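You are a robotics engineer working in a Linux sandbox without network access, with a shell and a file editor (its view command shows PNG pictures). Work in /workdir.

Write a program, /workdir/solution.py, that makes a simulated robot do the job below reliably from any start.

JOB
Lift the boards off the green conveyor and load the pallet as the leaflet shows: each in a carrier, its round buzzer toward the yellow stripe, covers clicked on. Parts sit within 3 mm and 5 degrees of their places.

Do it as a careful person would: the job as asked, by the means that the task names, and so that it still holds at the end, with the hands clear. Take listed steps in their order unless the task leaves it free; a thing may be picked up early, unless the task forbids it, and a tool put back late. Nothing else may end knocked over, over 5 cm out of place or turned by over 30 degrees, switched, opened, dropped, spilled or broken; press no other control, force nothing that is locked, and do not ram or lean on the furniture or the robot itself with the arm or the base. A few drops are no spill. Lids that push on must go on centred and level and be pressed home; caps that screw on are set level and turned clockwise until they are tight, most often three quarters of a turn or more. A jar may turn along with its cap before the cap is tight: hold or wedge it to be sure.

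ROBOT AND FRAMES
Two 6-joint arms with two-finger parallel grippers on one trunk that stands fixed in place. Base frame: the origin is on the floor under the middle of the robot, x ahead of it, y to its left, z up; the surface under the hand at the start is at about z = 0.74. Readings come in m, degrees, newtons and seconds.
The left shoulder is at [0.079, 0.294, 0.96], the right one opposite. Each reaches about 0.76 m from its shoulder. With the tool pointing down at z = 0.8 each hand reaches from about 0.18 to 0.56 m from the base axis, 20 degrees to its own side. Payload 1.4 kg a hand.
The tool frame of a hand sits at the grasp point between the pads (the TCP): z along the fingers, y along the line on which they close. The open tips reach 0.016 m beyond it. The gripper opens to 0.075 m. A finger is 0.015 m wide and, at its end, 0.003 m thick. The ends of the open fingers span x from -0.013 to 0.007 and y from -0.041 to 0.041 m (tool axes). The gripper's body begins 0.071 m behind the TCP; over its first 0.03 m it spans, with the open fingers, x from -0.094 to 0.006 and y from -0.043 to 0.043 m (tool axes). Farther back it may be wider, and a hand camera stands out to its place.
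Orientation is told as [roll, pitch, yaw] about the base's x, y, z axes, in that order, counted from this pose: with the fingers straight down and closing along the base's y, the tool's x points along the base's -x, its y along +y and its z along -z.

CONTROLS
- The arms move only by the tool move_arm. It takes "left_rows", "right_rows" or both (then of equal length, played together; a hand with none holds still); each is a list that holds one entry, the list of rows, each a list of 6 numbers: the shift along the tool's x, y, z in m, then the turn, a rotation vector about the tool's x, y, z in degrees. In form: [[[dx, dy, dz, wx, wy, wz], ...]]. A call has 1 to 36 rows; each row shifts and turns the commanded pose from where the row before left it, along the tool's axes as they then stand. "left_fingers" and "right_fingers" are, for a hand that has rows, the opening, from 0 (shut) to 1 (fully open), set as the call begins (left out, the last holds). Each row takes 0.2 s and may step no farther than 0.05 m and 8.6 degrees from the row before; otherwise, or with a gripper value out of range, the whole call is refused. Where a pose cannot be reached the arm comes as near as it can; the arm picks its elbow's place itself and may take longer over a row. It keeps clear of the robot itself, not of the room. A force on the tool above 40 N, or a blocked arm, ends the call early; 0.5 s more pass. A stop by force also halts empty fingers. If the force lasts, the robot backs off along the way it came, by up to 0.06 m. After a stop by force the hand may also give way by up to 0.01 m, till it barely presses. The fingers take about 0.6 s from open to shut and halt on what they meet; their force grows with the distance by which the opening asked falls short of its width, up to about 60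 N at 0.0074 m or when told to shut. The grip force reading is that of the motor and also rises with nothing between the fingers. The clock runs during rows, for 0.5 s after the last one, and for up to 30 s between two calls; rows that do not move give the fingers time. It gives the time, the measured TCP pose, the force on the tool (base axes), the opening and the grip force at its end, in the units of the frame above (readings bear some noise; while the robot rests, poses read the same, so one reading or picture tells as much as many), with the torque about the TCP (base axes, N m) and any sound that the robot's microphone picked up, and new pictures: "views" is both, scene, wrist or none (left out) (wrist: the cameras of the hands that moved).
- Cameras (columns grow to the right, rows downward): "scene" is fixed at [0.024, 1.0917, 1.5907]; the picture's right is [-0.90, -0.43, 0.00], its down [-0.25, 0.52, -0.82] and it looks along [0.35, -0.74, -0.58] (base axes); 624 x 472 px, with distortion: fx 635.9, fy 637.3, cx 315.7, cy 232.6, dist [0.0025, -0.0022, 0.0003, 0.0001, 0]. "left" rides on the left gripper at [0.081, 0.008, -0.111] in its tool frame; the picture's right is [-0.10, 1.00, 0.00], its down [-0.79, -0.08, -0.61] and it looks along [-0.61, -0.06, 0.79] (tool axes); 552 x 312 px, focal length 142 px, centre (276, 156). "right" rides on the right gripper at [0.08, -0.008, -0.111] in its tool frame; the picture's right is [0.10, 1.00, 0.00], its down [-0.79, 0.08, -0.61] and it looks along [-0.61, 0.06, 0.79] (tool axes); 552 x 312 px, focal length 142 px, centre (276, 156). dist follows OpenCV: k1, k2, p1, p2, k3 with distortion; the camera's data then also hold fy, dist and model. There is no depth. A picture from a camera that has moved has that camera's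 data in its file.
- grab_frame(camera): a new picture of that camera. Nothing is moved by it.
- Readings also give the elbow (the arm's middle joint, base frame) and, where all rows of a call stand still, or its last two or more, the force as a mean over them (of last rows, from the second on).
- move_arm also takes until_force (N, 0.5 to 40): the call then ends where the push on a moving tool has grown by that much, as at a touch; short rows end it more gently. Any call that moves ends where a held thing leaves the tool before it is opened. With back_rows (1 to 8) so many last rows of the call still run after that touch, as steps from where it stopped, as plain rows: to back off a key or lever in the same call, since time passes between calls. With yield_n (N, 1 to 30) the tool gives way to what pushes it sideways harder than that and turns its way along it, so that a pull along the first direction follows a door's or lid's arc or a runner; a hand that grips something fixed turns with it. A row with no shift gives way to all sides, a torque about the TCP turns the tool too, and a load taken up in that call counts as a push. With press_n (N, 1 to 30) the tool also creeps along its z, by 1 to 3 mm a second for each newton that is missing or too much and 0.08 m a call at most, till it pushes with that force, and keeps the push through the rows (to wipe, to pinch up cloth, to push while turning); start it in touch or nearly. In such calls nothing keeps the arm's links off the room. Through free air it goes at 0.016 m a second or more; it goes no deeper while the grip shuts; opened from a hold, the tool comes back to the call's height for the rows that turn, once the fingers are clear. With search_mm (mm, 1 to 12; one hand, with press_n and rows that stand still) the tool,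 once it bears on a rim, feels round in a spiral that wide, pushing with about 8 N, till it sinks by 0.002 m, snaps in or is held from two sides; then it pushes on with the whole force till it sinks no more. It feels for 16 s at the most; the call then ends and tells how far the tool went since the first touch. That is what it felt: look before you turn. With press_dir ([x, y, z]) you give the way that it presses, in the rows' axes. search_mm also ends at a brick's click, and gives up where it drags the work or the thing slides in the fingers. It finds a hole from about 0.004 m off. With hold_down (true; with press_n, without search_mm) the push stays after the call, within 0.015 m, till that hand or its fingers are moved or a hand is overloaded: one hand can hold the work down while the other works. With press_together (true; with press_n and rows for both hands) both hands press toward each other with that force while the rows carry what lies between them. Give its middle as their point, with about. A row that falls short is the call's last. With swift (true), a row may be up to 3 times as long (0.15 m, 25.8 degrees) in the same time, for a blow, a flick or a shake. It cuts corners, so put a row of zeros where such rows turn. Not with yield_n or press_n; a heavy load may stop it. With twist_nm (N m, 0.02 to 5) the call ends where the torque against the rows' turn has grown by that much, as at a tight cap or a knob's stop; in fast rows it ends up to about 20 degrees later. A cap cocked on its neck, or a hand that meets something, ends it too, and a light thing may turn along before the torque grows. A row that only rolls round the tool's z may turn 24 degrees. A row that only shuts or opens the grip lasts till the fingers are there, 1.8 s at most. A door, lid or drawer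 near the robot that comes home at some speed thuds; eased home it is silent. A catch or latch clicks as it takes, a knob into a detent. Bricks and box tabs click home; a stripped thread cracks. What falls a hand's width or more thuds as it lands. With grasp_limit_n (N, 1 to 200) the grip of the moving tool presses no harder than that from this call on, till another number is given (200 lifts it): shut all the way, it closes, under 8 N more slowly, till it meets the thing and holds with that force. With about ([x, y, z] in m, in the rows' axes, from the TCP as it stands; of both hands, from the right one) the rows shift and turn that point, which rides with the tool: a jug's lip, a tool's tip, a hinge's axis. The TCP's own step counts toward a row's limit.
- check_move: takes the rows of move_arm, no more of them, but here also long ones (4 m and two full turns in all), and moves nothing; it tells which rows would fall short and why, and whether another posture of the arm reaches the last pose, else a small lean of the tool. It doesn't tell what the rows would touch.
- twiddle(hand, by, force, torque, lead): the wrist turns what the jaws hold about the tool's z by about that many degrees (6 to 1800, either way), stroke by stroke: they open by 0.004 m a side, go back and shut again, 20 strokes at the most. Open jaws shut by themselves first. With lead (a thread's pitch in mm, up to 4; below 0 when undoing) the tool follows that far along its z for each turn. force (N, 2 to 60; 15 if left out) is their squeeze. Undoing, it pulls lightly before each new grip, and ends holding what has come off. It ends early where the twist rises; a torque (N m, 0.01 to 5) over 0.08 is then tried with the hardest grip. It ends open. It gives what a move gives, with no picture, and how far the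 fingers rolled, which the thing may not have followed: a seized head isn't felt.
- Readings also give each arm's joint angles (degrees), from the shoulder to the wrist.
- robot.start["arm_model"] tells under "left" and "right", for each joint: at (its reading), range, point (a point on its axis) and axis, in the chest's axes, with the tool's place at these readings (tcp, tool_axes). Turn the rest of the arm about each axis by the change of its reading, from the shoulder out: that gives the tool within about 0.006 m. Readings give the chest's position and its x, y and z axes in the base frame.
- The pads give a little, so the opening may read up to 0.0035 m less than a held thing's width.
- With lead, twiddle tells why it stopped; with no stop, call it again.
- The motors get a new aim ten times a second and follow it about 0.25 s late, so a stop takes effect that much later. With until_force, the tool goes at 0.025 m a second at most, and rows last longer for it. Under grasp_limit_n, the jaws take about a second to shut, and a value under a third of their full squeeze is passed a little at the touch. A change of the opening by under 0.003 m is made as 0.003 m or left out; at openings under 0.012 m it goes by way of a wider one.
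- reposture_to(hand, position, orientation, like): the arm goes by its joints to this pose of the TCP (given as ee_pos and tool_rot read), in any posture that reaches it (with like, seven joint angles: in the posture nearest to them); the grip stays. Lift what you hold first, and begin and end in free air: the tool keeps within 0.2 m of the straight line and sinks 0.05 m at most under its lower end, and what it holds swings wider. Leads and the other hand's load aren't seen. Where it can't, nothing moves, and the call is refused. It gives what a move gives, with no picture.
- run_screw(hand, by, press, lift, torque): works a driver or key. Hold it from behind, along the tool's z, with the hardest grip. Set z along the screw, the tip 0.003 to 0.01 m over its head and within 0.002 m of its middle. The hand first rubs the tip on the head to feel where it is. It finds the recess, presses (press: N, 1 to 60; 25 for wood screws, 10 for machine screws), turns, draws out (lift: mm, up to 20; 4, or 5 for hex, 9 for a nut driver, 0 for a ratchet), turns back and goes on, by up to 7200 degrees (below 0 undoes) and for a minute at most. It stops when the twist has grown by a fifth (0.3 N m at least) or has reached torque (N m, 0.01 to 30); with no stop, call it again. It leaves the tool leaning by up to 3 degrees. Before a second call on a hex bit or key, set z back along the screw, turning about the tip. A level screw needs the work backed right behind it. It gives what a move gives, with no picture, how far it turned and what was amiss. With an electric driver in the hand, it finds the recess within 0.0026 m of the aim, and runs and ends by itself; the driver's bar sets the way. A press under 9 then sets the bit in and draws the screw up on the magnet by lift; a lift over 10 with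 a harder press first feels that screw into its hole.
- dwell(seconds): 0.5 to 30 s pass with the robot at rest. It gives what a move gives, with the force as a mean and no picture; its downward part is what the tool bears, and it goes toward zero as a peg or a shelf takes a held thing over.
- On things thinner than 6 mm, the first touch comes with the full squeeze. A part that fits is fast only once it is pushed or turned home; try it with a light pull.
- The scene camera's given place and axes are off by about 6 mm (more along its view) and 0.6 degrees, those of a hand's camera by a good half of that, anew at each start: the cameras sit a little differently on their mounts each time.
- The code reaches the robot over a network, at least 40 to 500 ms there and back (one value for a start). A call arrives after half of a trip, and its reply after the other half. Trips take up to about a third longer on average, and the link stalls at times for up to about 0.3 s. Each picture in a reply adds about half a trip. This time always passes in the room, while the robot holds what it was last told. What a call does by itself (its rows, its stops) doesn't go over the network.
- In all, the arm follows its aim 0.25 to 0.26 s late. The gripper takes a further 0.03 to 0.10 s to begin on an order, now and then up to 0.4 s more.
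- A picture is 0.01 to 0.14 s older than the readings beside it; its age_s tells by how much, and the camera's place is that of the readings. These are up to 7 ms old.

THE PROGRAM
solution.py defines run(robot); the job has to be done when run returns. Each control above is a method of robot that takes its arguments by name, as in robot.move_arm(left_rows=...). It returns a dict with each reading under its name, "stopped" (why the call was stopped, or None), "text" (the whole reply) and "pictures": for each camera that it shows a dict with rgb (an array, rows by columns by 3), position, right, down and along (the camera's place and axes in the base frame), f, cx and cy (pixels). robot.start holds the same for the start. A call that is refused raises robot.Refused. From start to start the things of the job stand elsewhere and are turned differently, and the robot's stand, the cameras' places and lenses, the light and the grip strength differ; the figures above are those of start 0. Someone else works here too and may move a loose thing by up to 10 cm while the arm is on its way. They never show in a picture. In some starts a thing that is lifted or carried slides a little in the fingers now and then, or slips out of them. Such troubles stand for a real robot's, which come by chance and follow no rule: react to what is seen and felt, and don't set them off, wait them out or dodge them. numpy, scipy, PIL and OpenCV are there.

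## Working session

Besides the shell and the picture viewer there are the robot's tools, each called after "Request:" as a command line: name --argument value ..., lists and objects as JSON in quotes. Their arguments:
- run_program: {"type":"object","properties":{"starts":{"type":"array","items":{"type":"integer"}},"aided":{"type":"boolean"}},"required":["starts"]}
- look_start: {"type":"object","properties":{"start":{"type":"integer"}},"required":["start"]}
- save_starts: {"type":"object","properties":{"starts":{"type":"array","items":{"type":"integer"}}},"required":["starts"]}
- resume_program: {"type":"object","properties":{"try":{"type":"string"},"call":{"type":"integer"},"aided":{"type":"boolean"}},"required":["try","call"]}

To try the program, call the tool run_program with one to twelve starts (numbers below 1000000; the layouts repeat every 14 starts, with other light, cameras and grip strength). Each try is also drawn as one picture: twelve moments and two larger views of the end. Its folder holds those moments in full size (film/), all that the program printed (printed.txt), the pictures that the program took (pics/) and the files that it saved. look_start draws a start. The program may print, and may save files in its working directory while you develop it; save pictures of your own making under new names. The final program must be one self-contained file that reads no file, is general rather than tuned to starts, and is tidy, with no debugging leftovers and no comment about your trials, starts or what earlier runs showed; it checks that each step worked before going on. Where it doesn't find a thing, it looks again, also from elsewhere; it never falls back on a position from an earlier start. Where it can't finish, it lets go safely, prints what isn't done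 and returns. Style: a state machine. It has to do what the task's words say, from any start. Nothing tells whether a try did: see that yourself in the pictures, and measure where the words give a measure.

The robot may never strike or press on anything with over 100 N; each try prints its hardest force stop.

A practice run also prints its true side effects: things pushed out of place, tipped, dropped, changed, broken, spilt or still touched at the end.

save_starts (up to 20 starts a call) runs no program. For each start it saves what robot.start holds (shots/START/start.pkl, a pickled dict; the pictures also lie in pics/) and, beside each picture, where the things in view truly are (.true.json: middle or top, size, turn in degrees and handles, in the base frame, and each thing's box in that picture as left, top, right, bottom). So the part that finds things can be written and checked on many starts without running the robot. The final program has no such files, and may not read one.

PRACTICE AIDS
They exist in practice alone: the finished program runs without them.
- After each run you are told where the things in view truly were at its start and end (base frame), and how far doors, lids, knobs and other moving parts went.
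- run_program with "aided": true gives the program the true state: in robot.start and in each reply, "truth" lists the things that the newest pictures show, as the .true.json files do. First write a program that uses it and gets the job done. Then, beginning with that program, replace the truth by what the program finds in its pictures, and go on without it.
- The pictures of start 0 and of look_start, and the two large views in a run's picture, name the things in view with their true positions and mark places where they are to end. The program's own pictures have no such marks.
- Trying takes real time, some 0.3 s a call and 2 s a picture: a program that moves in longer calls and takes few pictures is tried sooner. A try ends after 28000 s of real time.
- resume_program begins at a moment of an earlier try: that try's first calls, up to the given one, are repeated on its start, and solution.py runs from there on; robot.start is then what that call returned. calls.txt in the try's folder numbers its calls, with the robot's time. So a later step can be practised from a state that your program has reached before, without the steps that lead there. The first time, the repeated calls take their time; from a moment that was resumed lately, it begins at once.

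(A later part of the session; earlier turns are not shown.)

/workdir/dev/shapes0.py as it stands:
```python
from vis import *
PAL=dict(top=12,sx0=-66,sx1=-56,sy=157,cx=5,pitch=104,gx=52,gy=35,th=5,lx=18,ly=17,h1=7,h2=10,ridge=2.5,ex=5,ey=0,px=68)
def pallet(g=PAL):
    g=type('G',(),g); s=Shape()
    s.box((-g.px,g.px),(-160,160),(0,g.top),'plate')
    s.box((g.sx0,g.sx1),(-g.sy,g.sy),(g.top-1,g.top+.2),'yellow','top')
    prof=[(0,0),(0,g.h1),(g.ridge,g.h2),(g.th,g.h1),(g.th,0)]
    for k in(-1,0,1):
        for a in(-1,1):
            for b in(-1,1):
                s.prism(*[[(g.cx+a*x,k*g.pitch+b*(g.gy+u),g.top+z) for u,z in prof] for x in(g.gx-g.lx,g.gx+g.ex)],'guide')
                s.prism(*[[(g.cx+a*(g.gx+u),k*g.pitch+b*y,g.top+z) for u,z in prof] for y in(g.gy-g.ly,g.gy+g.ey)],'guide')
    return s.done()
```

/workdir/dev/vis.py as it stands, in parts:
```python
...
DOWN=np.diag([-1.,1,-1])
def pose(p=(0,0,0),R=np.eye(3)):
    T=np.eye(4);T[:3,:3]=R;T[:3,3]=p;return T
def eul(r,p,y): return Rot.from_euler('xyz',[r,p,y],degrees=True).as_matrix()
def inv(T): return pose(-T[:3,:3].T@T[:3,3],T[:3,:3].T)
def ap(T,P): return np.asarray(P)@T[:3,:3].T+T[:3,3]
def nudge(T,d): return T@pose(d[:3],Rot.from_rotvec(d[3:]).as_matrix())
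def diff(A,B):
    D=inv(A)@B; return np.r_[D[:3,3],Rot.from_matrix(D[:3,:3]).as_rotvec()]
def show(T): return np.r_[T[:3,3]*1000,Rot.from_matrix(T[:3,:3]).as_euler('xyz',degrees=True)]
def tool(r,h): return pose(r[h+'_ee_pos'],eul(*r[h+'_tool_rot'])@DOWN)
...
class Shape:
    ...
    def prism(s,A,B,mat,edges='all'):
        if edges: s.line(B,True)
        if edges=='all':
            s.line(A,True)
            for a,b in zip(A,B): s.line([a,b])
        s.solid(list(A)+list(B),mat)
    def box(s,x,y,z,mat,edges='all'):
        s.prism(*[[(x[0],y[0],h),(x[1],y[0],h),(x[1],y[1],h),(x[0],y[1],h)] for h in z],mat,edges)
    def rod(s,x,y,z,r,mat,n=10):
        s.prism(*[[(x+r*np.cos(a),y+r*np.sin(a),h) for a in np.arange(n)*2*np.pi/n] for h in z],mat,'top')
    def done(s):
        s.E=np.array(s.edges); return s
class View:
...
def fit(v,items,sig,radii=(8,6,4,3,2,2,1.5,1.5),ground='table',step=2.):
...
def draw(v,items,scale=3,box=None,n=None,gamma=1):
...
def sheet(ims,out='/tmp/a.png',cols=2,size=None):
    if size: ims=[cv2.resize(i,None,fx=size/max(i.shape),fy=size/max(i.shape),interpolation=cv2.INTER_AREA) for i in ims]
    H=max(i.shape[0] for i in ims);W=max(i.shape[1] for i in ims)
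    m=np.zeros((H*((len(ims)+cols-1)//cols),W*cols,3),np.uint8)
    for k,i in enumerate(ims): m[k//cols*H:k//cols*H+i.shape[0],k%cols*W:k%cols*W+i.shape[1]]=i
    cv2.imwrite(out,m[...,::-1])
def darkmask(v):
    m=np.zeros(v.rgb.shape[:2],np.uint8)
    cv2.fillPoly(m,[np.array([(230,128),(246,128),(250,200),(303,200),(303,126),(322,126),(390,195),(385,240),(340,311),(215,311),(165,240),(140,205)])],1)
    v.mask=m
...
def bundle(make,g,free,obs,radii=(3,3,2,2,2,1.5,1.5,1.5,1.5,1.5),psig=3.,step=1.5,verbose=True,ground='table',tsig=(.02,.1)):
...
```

```bash
cd /workdir/dev; cat > t3.py <<'EOF'
from shapes0 import *
P=pallet(dict(PAL,h1=8.5,h2=11,gx=51.2,cx=4.5))
def things(r):
    th=r['truth']; return th['things'] if isinstance(th,dict) else th
def tpose(t): return pose(t['centre'][:2]+[t['foot_top_z'][0]],eul(0,0,t['yaw']+90))
obs=[]
for s in(3,5,12):
    log=pickle.load(open(f'../runs/005_start{s}/log.pkl','rb')); prev={}
    seen={}
    for i,r in enumerate(log[1:],1):
        h=r['hand']
        if r['stopped']: print(s,i,r['tag'],r['stopped'],show(r['cmd']@pose(R=DOWN)),r[h+'_ee_pos'],r[h+'_force'])
        if not r['pictures'] or h not in r['pictures']: continue
        pl=[t for t in things(r) if 'pallet' in t['name']]
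        if not pl: continue
        if seen.get('p')!=pl[0]['centre']: print(s,i,'pallet at',pl[0]['centre']); seen['p']=pl[0]['centre']
        if r['tag'] not in('pallet','open'): continue
        Tp=tpose(pl[0]); v=View(r['pictures'][h]); darkmask(v)
        best=max([fit(v,[(P,inv(v.T@D)@Tp)],[.02]*3+[.1]*3,radii=(20,14,10,8,6,4,3,2,2)) for D in [np.eye(4)]+([prev[h]] if h in prev else [])],key=lambda x:x[1])
        T,q,n=best; D=inv(v.T)@Tp@inv(T)
        if q>.6:
            prev[h]=D; obs.append([v,T,(),s,i,h,Tp])
        Tt=tool(r,h); X=inv(Tt)@v.T
        if i%3==0: print(s,i,h,round(q,2),'cam',show(D),'tcp',(ap(v.T@D@inv(X),[0,0,0])-Tt[:3,3])*1000,r[h+'_joint angles'])
pickle.dump(obs,open('palobs.pkl','wb')); print(len(obs))
EOF
python3 t3.py
```

```text
3 2 pallet at [0.408, 0.0, 0.751]
3 3 left 0.76 cam [-0.9  -5.55 -1.22 -2.03 -0.64  0.79] tcp [-1.75 -2.2  -0.19] [33.8, 23.2, 0.0, 119.1, 14.8, 102.1, 27.8]
3 6 left 0.78 cam [-2.68 -8.05  1.6  -1.72 -1.25  0.5 ] tcp [-2.26 -5.33 -4.11] [45.3, 61.2, 0.0, 39.5, 80.6, 93.5, 48.9]
3 9 left 0.76 cam [ -2.05 -10.69   3.15  -2.08  -1.22   0.65] tcp [-2.92 -4.85 -6.01] [39.5, 52.6, 0.0, 66.4, 68.9, 87.8, 50.6]
3 12 left 0.78 cam [-2.23 -8.67 -1.81 -1.58 -1.43 -0.22] tcp [-2.47 -6.37 -3.52] [53.8, 50.5, 0.0, 57.3, 63.4, 112.2, 71.3]
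3 42 right 0.79 cam [-10.59  -1.18   2.51   0.92   1.4   -2.  ] tcp [ 1.37 -7.64 -3.64] [29.5, 55.0, 0.0, 57.5, 70.0, 92.2, 14.3]
3 45 right 0.73 cam [-11.29  -3.91   0.64   0.89   1.17  -2.66] tcp [-0.55 -9.55 -4.93] [42.3, 30.4, 0.0, 103.0, 32.7, 99.6, 30.4]
3 48 right 0.74 cam [-11.66  -1.77   3.35   0.99   0.93  -2.43] tcp [ 2.31 -9.44 -5.3 ] [45.9, 68.6, 0.0, 30.0, 73.1, 94.8, 34.5]
3 51 right 0.66 cam [-12.05  -2.68   2.71   1.24   1.29  -2.19] tcp [ 1.32 -9.02 -6.47] [31.0, 37.3, 0.0, 85.2, 39.0, 93.7, 21.4]
3 75 right 0.77 cam [-11.    -1.53  -0.58   0.34   1.81  -1.5 ] tcp [-1.66 -6.98 -1.02] [-9.9, 7.1, 0.0, 117.5, 56.3, 89.5, -10.1]
5 2 pallet at [0.461, -0.018, 0.751]
5 3 pallet at [0.394, -0.008, 0.751]
5 3 left 0.55 cam [ 2.25 -1.9   2.16 -0.33  1.66  0.34] tcp [ 2.76  5.81 -1.76] [30.6, 32.8, 0.0, 103.0, 19.7, 99.0, 21.1]
5 6 left 0.71 cam [-0.6  -2.47  4.46 -1.02  1.28  0.42] tcp [ 3.81  2.33 -2.45] [46.5, 64.5, 0.0, 31.8, 74.4, 104.0, 45.4]
5 9 left 0.74 cam [-0.82 -3.16  6.1  -1.58  1.66  0.17] tcp [ 3.87  3.51 -4.48] [37.8, 65.8, 0.0, 37.6, 81.2, 90.7, 45.0]
5 12 left 0.54 cam [-1.72 -4.17  6.3  -1.48  1.19  0.17] tcp [ 5.15  2.09 -3.26] [51.4, 63.8, 0.0, 32.7, 70.4, 113.8, 63.9]
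5 27 board stopped in row 3 (left hand): the force on the tool passed its limit at 40 N (the readings are from after the stop); the commanded pose is now the measured one [532. 260. 843.   0. -30.   0.] [0.5401, 0.2585, 0.8413] [-2.7, -0.3, 0.8]
5 42 right 0.61 cam [ 0.4   3.79  4.78  2.43 -1.43  0.94] tcp [ 1.95 -2.57 -4.66] [24.8, 65.2, 0.0, 33.6, 81.3, 92.2, 13.2]
5 45 right 0.51 cam [ 0.57  1.74  4.79  2.29 -2.09 -0.21] tcp [ 2.46 -4.35 -5.31] [36.4, 36.6, 0.0, 92.9, 36.2, 99.8, 28.2]
5 48 right 0.71 cam [-0.58 -1.3   4.21  1.38 -2.27 -0.2 ] tcp [ 1.85 -6.   -5.8 ] [41.6, 68.3, 0.0, 35.1, 63.5, 99.6, 33.3]
5 51 right 0.69 cam [ 0.91  1.72  4.89  2.61 -2.21  0.46] tcp [ 1.89 -3.8  -6.39] [26.2, 44.8, 0.0, 72.7, 44.4, 93.2, 20.6]
5 75 right 0.72 cam [ 1.15  9.16  2.25  2.59 -1.11  1.56] tcp [ 3.55 -0.88  0.27] [-10.2, 7.6, 0.0, 114.8, 58.0, 90.7, -9.6]
12 2 pallet at [0.431, -0.02, 0.751]
12 3 left 0.73 cam [-1.84 -3.06  7.54  0.51  0.26 -0.43] tcp [ 4.07 -2.86 -7.16] [30.9, 30.7, 0.0, 106.5, 17.1, 94.9, 12.3]
12 6 left 0.81 cam [-3.48 -1.91 10.77  0.45  0.55 -0.05] tcp [ 4.91 -2.93 -9.8 ] [47.2, 61.9, 0.0, 37.5, 76.3, 97.1, 36.8]
12 9 left 0.79 cam [-4.35 -2.2  11.46 -0.3   0.99 -0.34] tcp [  4.43  -2.09 -10.66] [39.6, 61.6, 0.0, 47.6, 78.1, 89.6, 36.4]
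12 12 left 0.76 cam [-1.79 -5.9  11.33 -0.37  0.39  0.38] tcp [ 7.63 -0.76 -9.79] [54.0, 49.4, 0.0, 59.6, 56.7, 109.6, 56.8]
12 42 right 0.78 cam [ 2.47  1.03  5.76  0.   -1.26  0.75] tcp [ 4.21 -0.19 -4.03] [25.5, 51.3, 0.0, 63.6, 67.9, 92.2, 24.5]
12 45 right 0.74 cam [ 2.67 -0.42  3.92 -0.16 -1.4   0.36] tcp [ 3.17 -0.69 -2.26] [40.5, 32.8, 0.0, 99.0, 36.6, 102.7, 42.8]
12 48 right 0.68 cam [ 2.2  -1.17  5.29 -0.2  -1.42  0.46] tcp [ 3.73 -1.12 -3.79] [42.1, 65.5, 0.0, 38.0, 66.5, 100.0, 44.5]
12 51 right 0.67 cam [ 2.33  1.02  4.63  0.28 -1.32  0.61] tcp [ 4.02 -0.66 -2.27] [27.9, 35.6, 0.0, 87.7, 39.0, 97.0, 32.1]
12 75 right 0.79 cam [-0.38  3.74  1.05  0.02 -1.12  0.69] tcp [ 3.76 -2.71  1.46] [-9.5, 7.1, 0.0, 115.8, 57.0, 90.7, -8.6]
72
```

View /workdir/runs/005_start5/film.png

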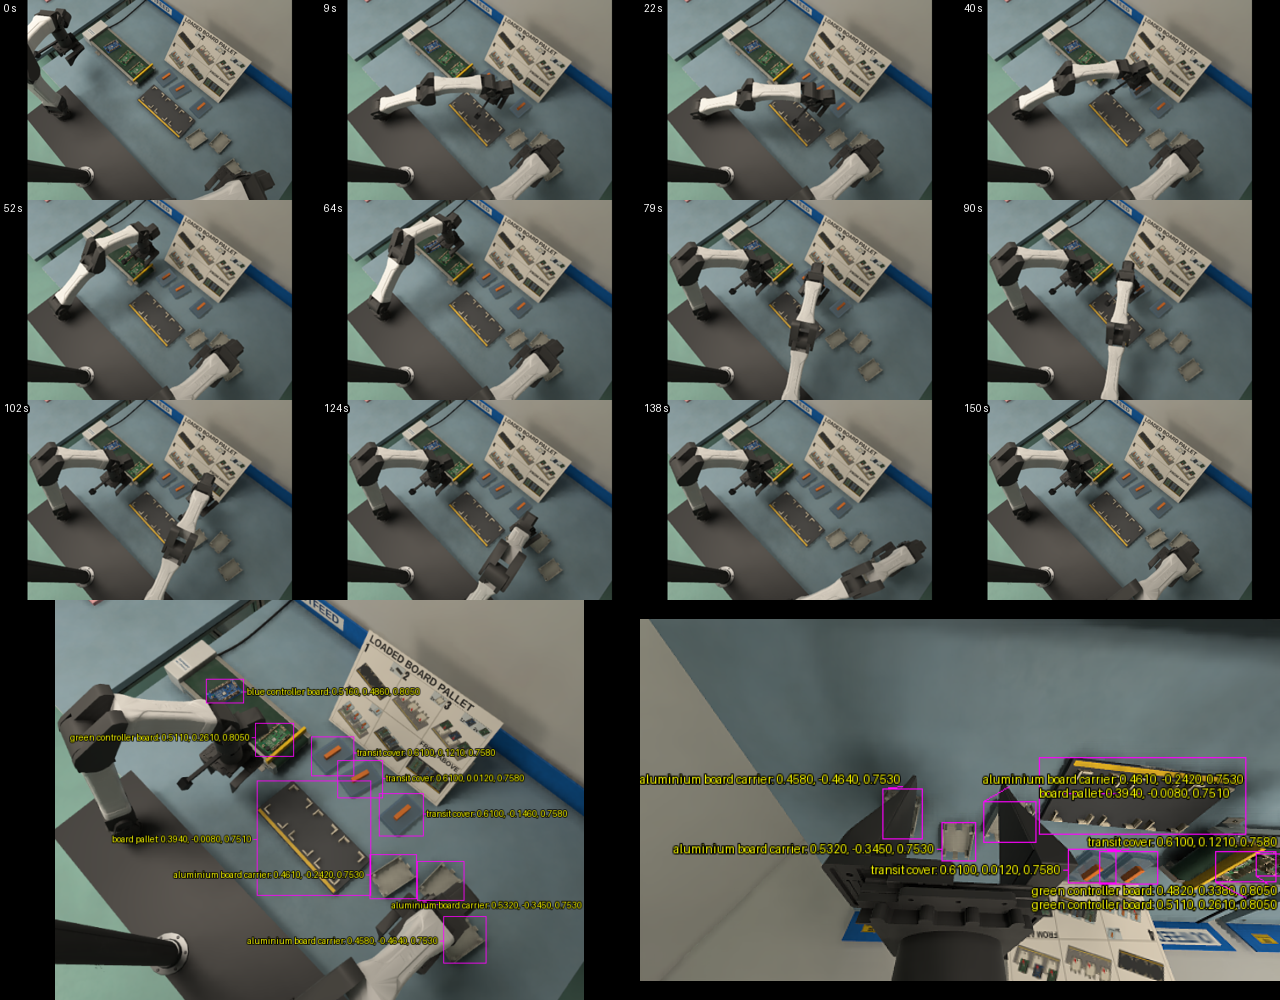

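```bash
cd /workdir/dev; cat > t4.py <<'EOF'
from shapes0 import *
obs=pickle.load(open('palobs.pkl','rb'))
for s in(3,12):
  o=[x for x in obs if x[3]==s]
  g=dict(PAL,h1=8.5,h2=11,gx=51.2,cx=4.5)
  g=bundle(pallet,g,['top','sx0','sx1','sy','cx','pitch','gx','gy','th','lx','ly','h1','h2','ex','ey','px','ridge'],o,radii=[2]*4+[1.5]*8)
  pickle.dump((g,o),open(f'pal{s}.pkl','wb'))
d=[np.linalg.norm(inv(x[1])[:3,3]-[0,0,0]) for x in o]
k=np.argsort([inv(x[1])[2,3] for x in o])[:3]
sheet([draw(o[i][0],[(pallet(g),o[i][1])],8,box=(200,20,380,100),gamma=.7) for i in k[:2]],cols=1)
EOF
python3 t4.py
```

```text
top=8.82~0.05 sx0=-66.23~0.03 sx1=-56.53~0.03 sy=156.34~0.05 cx=4.46~0.03 pitch=104.51~0.02 gx=51.42~0.02 gy=35.24~0.01 th=5.00~0.02 lx=17.32~0.03 ly=17.37~0.03 h1=8.88~0.03 h2=10.37~0.03 ex=4.97~0.02 ey=-0.29~0.04 px=67.71~0.03 ridge=1.89~0.02 [0.86 0.91 0.91 0.94 0.87 0.89 0.93 0.92 0.9  0.89 0.88 0.88 0.94 0.88 0.88 0.85 0.89 0.88 0.9  0.86 0.86 0.91 0.92 0.81 0.91]
top=8.72~0.06 sx0=-66.19~0.03 sx1=-56.59~0.03 sy=156.37~0.05 cx=4.39~0.03 pitch=104.48~0.02 gx=51.51~0.02 gy=35.30~0.01 th=4.88~0.01 lx=17.39~0.03 ly=17.37~0.03 h1=9.08~0.03 h2=10.44~0.03 ex=4.88~0.02 ey=-0.28~0.04 px=67.80~0.02 ridge=1.84~0.02 [0.84 0.86 0.9  0.92 0.9  0.89 0.92 0.91 0.93 0.9  0.89 0.9  0.9  0.89 0.91 0.86 0.88 0.89 0.89 0.85 0.83 0.9  0.91 0.85 0.87 0.92]
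```

View /tmp/a.png

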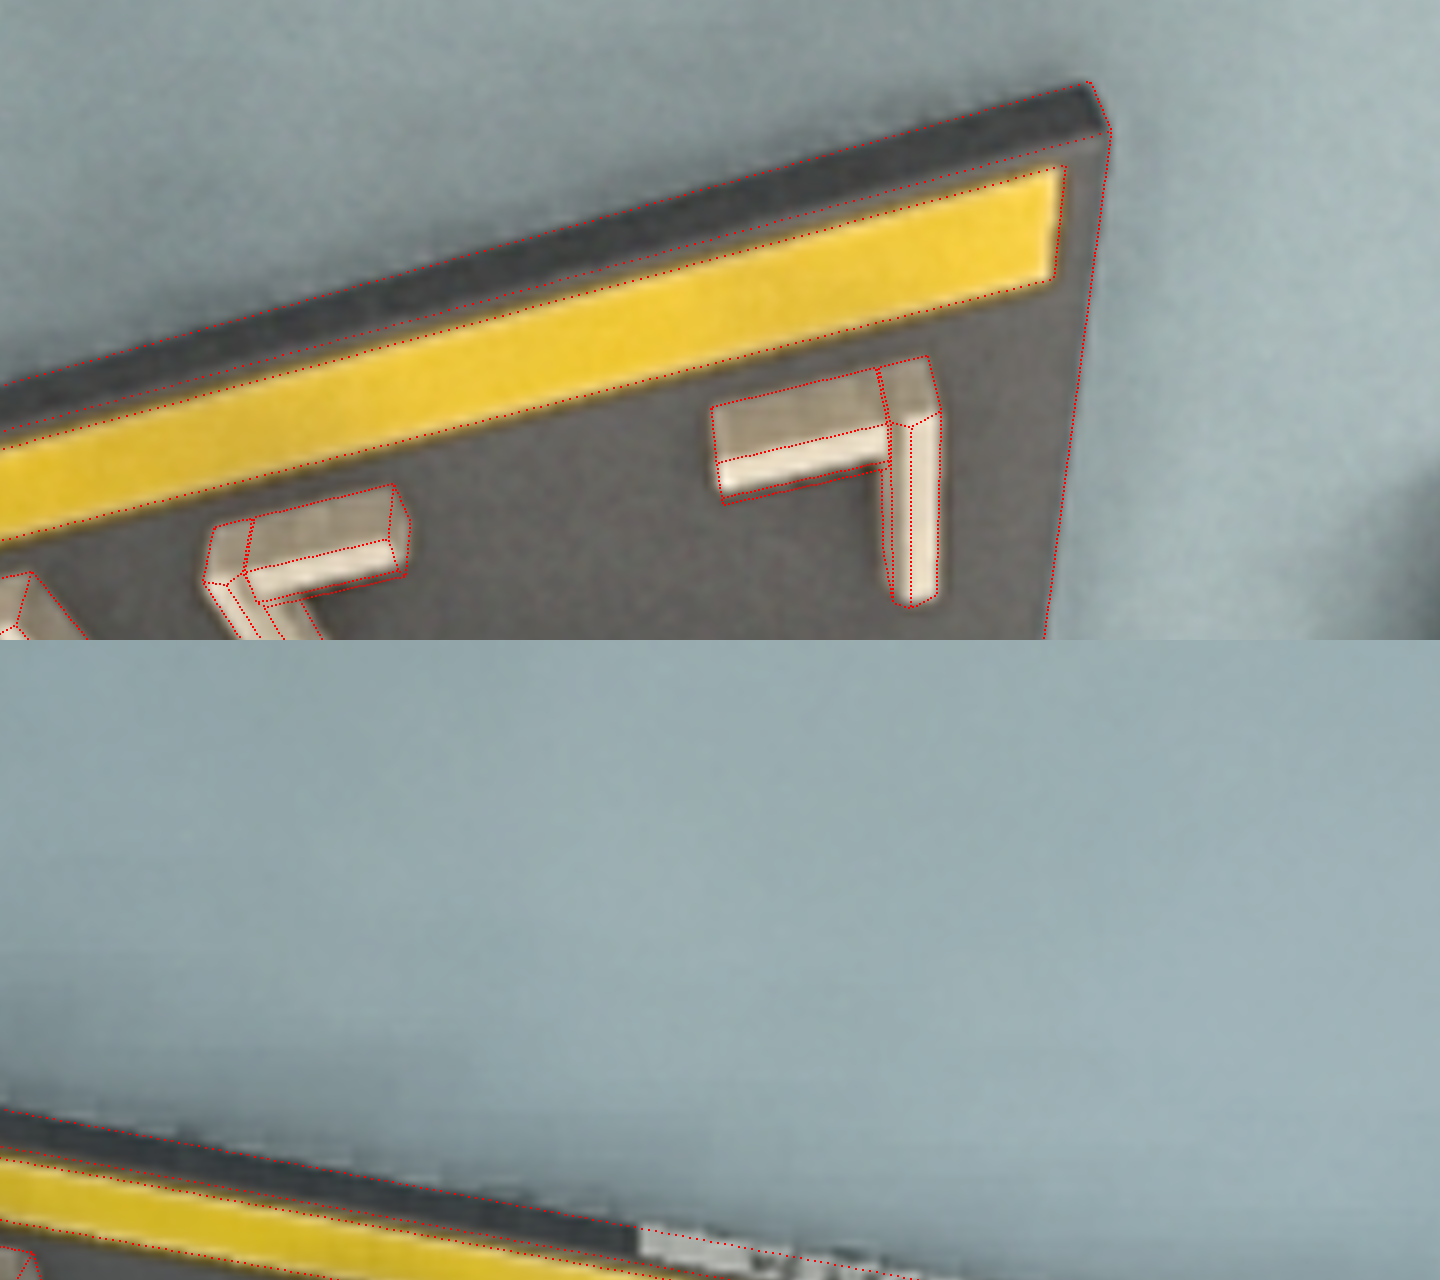

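```bash
cd /workdir; python3 - <<'EOF'
import pickle,numpy as np,cv2,sys
sys.path.insert(0,'dev')
from shapes0 import *
ims=[]
for s in(3,12):
    log=pickle.load(open(f'runs/005_start{s}/log.pkl','rb'))
    for i,r in enumerate(log[1:],1):
        if r['tag']=='cover' and i in(18,22,57,61): ims.append(r['pictures'][r['hand']]['rgb'][:170,100:450])
sheet([cv2.resize(i,None,fx=2.2,fy=2.2,interpolation=cv2.INTER_CUBIC) for i in ims],cols=2)
EOF
```

```text
(no output)
```

View /tmp/a.png

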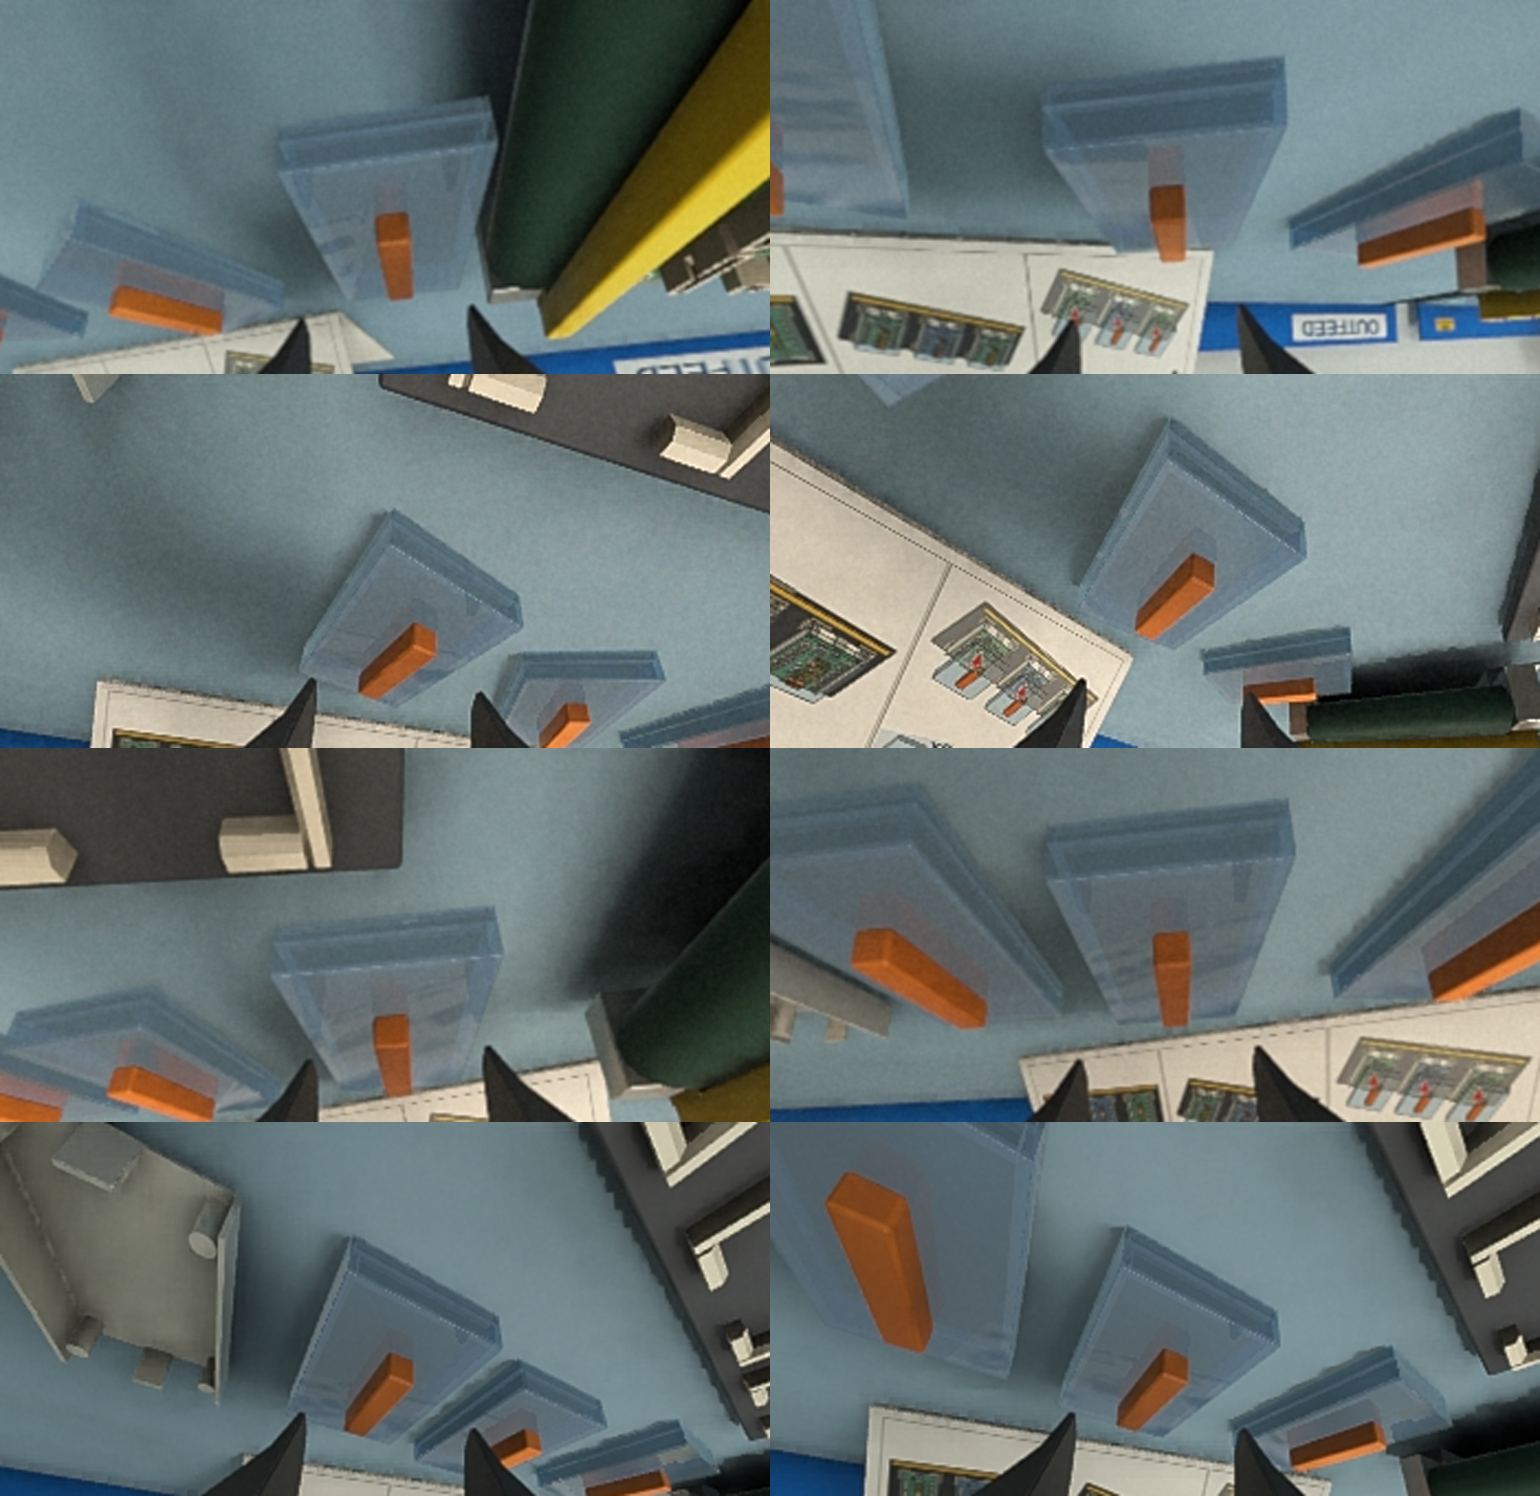

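```bash
cd /workdir; python3 - <<'EOF'
import pickle,numpy as np,cv2,sys
sys.path.insert(0,'dev')
from shapes0 import *
L={s:pickle.load(open(f'runs/005_start{s}/log.pkl','rb')) for s in(3,12)}
def c(s,i,x,y,w=64,h=48,k=8):
    r=L[s][i]; a=r['pictures'][r['hand']]['rgb'][y:y+h,x:x+w].astype(np.float32)
    lo,hi=np.percentile(a.mean(2),[1,99.5]); a=((a-lo+10)/(hi-lo+20)*255).clip(0,255).astype(np.uint8)
    return cv2.resize(a,None,fx=k,fy=k,interpolation=cv2.INTER_CUBIC)
sheet([c(12,18,85,20),c(12,18,193,15),c(3,57,390,5),c(3,22,215,25),c(3,22,280,18),c(12,22,285,18),c(12,57,225,45),c(12,57,290,85),c(3,22,330,70)],cols=3)
EOF
```

```text
(no output)
```

View /tmp/a.png

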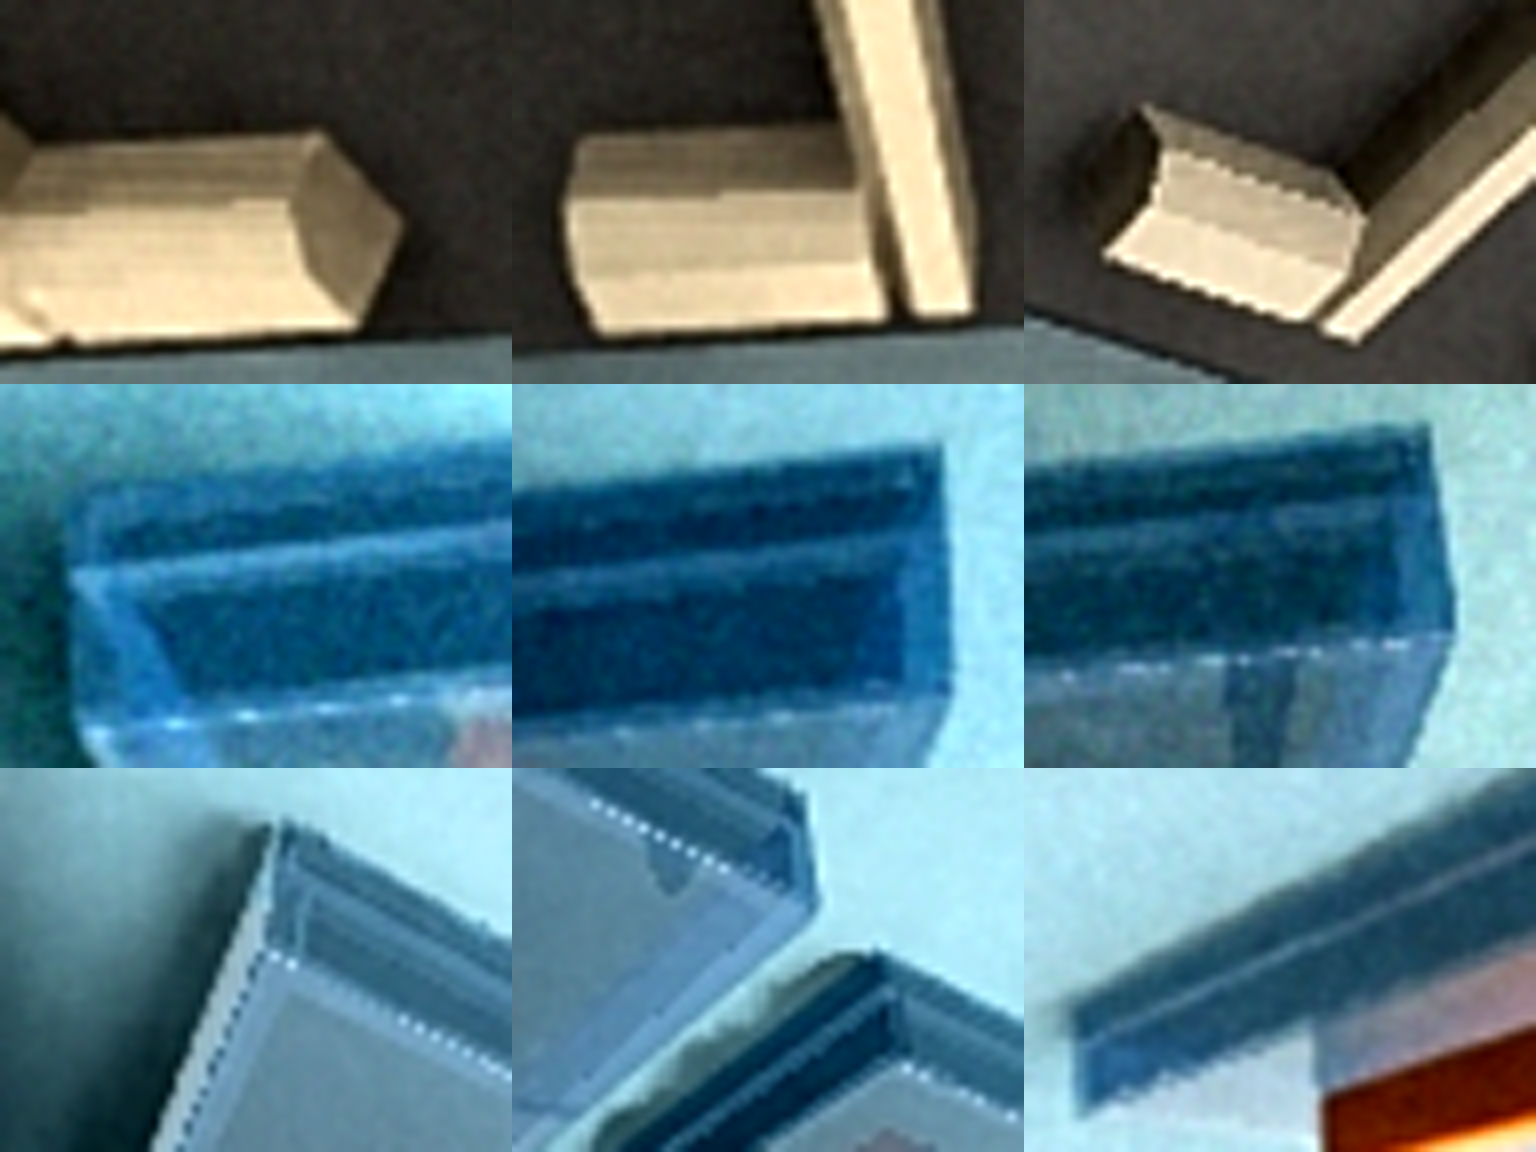

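```bash
cd /workdir/dev; cat > shapes0.py <<'EOF'
from vis import *
def things(r):
    th=r['truth']; return th['things'] if isinstance(th,dict) else th
def tpose(t): return pose(t['centre'][:2]+[t['foot_top_z'][0]],eul(0,0,t['yaw']+90))
PAL=dict(bot=4,top=12,sx0=-66.2,sx1=-56.5,sy=156.3,cx=4.4,pitch=104.5,gx=51.4,gy=35.2,th=5,lx=17.3,ly=17.3,h1=5.5,h2=10,ridge=2.5,ex=5,ey=0,px=67.8)
def pallet(g=PAL):
    g=type('G',(),g); s=Shape()
    s.box((-g.px,g.px),(-160,160),(g.bot,g.top),'plate')
    s.box((g.sx0,g.sx1),(-g.sy,g.sy),(g.top-1,g.top+.2),'yellow','top')
    prof=[(0,0),(0,g.h1),(g.ridge,g.h2),(g.th,g.h2),(g.th,0)]
    for k in(-1,0,1):
        for a in(-1,1):
            for b in(-1,1):
                s.prism(*[[(g.cx+a*x,k*g.pitch+b*(g.gy+u),g.top+z) for u,z in prof] for x in(g.gx-g.lx,g.gx+g.ex)],'guide')
                s.prism(*[[(g.cx+a*(g.gx+u),k*g.pitch+b*y,g.top+z) for u,z in prof] for y in(g.gy-g.ly,g.gy+g.ey)],'guide')
    return s.done()
CAR=dict(L=50,W=34,H=26,wall=2,floor=2,px=43,py=27,pr=4,ph=21,tw=8,tt=2,th=26,tx=50)
def carrier(g=CAR):
    g=type('G',(),g); s=Shape()
    s.box((-g.L,g.L),(-g.W+g.wall,g.W-g.wall),(0,g.floor),'alu')
    for b in(-1,1):
        s.box((-g.L,g.L),(b*(g.W-g.wall),b*g.W),(0,g.H),'alu')
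        s.box((b*(g.tx-g.tt),b*g.tx),(-g.tw,g.tw),(g.floor,g.th),'alu')
        for a in(-1,1): s.rod(a*g.px,b*g.py,(g.floor,g.ph),g.pr,'alu')
    return s.done()
COV=dict(L=53,W=36.5,H=21,hl=25,hw=6,hh=36,sk=7)
def cover(g=COV):
    g=type('G',(),g); s=Shape()
    s.box((-g.L,g.L),(-g.W,g.W),(0,g.H),'clear')
    s.box((-g.hl,g.hl),(-g.hw,g.hw),(g.H,g.hh),'orange')
    return s.done()
EOF
cat > t5.py <<'EOF'
from shapes0 import *
import sys
obs=pickle.load(open('palobs.pkl','rb'))
o=[x for x in obs if x[3] in(3,12)]
g=bundle(pallet,PAL,['bot','sx0','sx1','sy','cx','pitch','gx','gy','th','lx','ly','h1','h2','ex','ey','px','ridge'],o,radii=[2]*3+[1.5]*5)
pickle.dump(o,open('palobs2.pkl','wb'))
D={}
for v,T,_,s,i,h,Tp in o: D.setdefault((s,h),[]).append(diff(np.eye(4),inv(v.T)@Tp@inv(T)))
D={k:nudge(np.eye(4),np.median(x,0)) for k,x in D.items()}
for name,make,G,free in[('carrier',carrier,CAR,['W','H','wall','floor','px','py','pr','ph','tw','tt','th','tx']),('cover',cover,COV,['W','H','hl','hw','hh'])]:
    ob=[]
    for s in(3,12):
        for r in pickle.load(open(f'../runs/005_start{s}/log.pkl','rb'))[1:]:
            if r['tag']!=name: continue
            h=r['hand']; v=View(r['pictures'][h]); darkmask(v)
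            c=[tpose(t) for t in things(r) if name in t['name']]
            To=min(c,key=lambda T:np.linalg.norm(T[:2,3]-r['cmd'][:2,3]))
            T,q,n=fit(v,[(make(G),inv(v.T@D[s,h])@To)],[.006]*3+[.02]*3,radii=(10,8,6,4,3,2,2))
            if q>.35: ob.append([v,T])
    g=bundle(make,G,free,ob,radii=[3]*3+[2]*4+[1.5]*5)
    pickle.dump((g,ob),open(name+'.pkl','wb'))
    k=np.argsort([np.linalg.norm(x[1][:3,3]) for x in ob])[[0,2,4,8]]
    sheet([draw(ob[i][0],[(make(g),ob[i][1])],6,box='auto',gamma=.8) for i in k],f'/tmp/{name}.png',cols=2,size=700)
EOF
python3 t5.py
```

```text
bot=3.13~0.04 sx0=-66.22~0.02 sx1=-56.57~0.02 sy=156.34~0.03 cx=4.45~0.02 pitch=104.55~0.01 gx=51.07~0.01 gy=34.80~0.01 th=5.42~0.01 lx=17.03~0.02 ly=16.89~0.02 h1=6.17~0.02 h2=9.20~0.02 ex=5.35~0.02 ey=0.46~0.03 px=67.75~0.02 ridge=2.07~0.01 [0.9  0.96 0.94 0.95 0.97 0.93 0.94 0.94 0.92 0.91 0.9  0.91 0.95 0.92 0.9  0.93 0.93 0.91 0.92 0.94 0.93 0.94 0.93 0.9  0.91 0.93 0.94 0.94 0.93 0.96 0.93 0.95 0.94 0.95 0.92 0.92 0.94 0.91 0.94
 0.95 0.95 0.93 0.91 0.94 0.96 0.91 0.94 0.94 0.93 0.95 0.92]
W=33.63~0.03 H=25.61~0.08 wall=1.70~0.02 floor=0.51~0.05 px=41.97~0.04 py=27.74~0.04 pr=4.36~0.02 ph=20.20~0.08 tw=6.34~0.03 tt=1.99~0.04 th=22.75~0.09 tx=50.31~0.03 [0.75 0.71 0.7  0.66 0.69 0.65 0.62 0.68 0.7  0.71 0.39 0.7  0.76 0.72 0.67 0.48 0.75 0.71 0.73 0.7  0.75 0.74 0.67 0.72]
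W=36.67~0.06 H=20.39~0.06 hl=26.29~0.05 hw=6.44~0.02 hh=33.78~0.10 [0.92 0.92 0.84 0.85 0.88 0.82 0.8  0.81 0.87 0.88 0.75 0.91 0.9  0.84 0.87 0.88 0.95 0.86 0.78 0.79 0.85 0.85 0.9  0.9  0.92 0.84 0.86 0.87 0.9  0.91 0.84 0.9 ]
```

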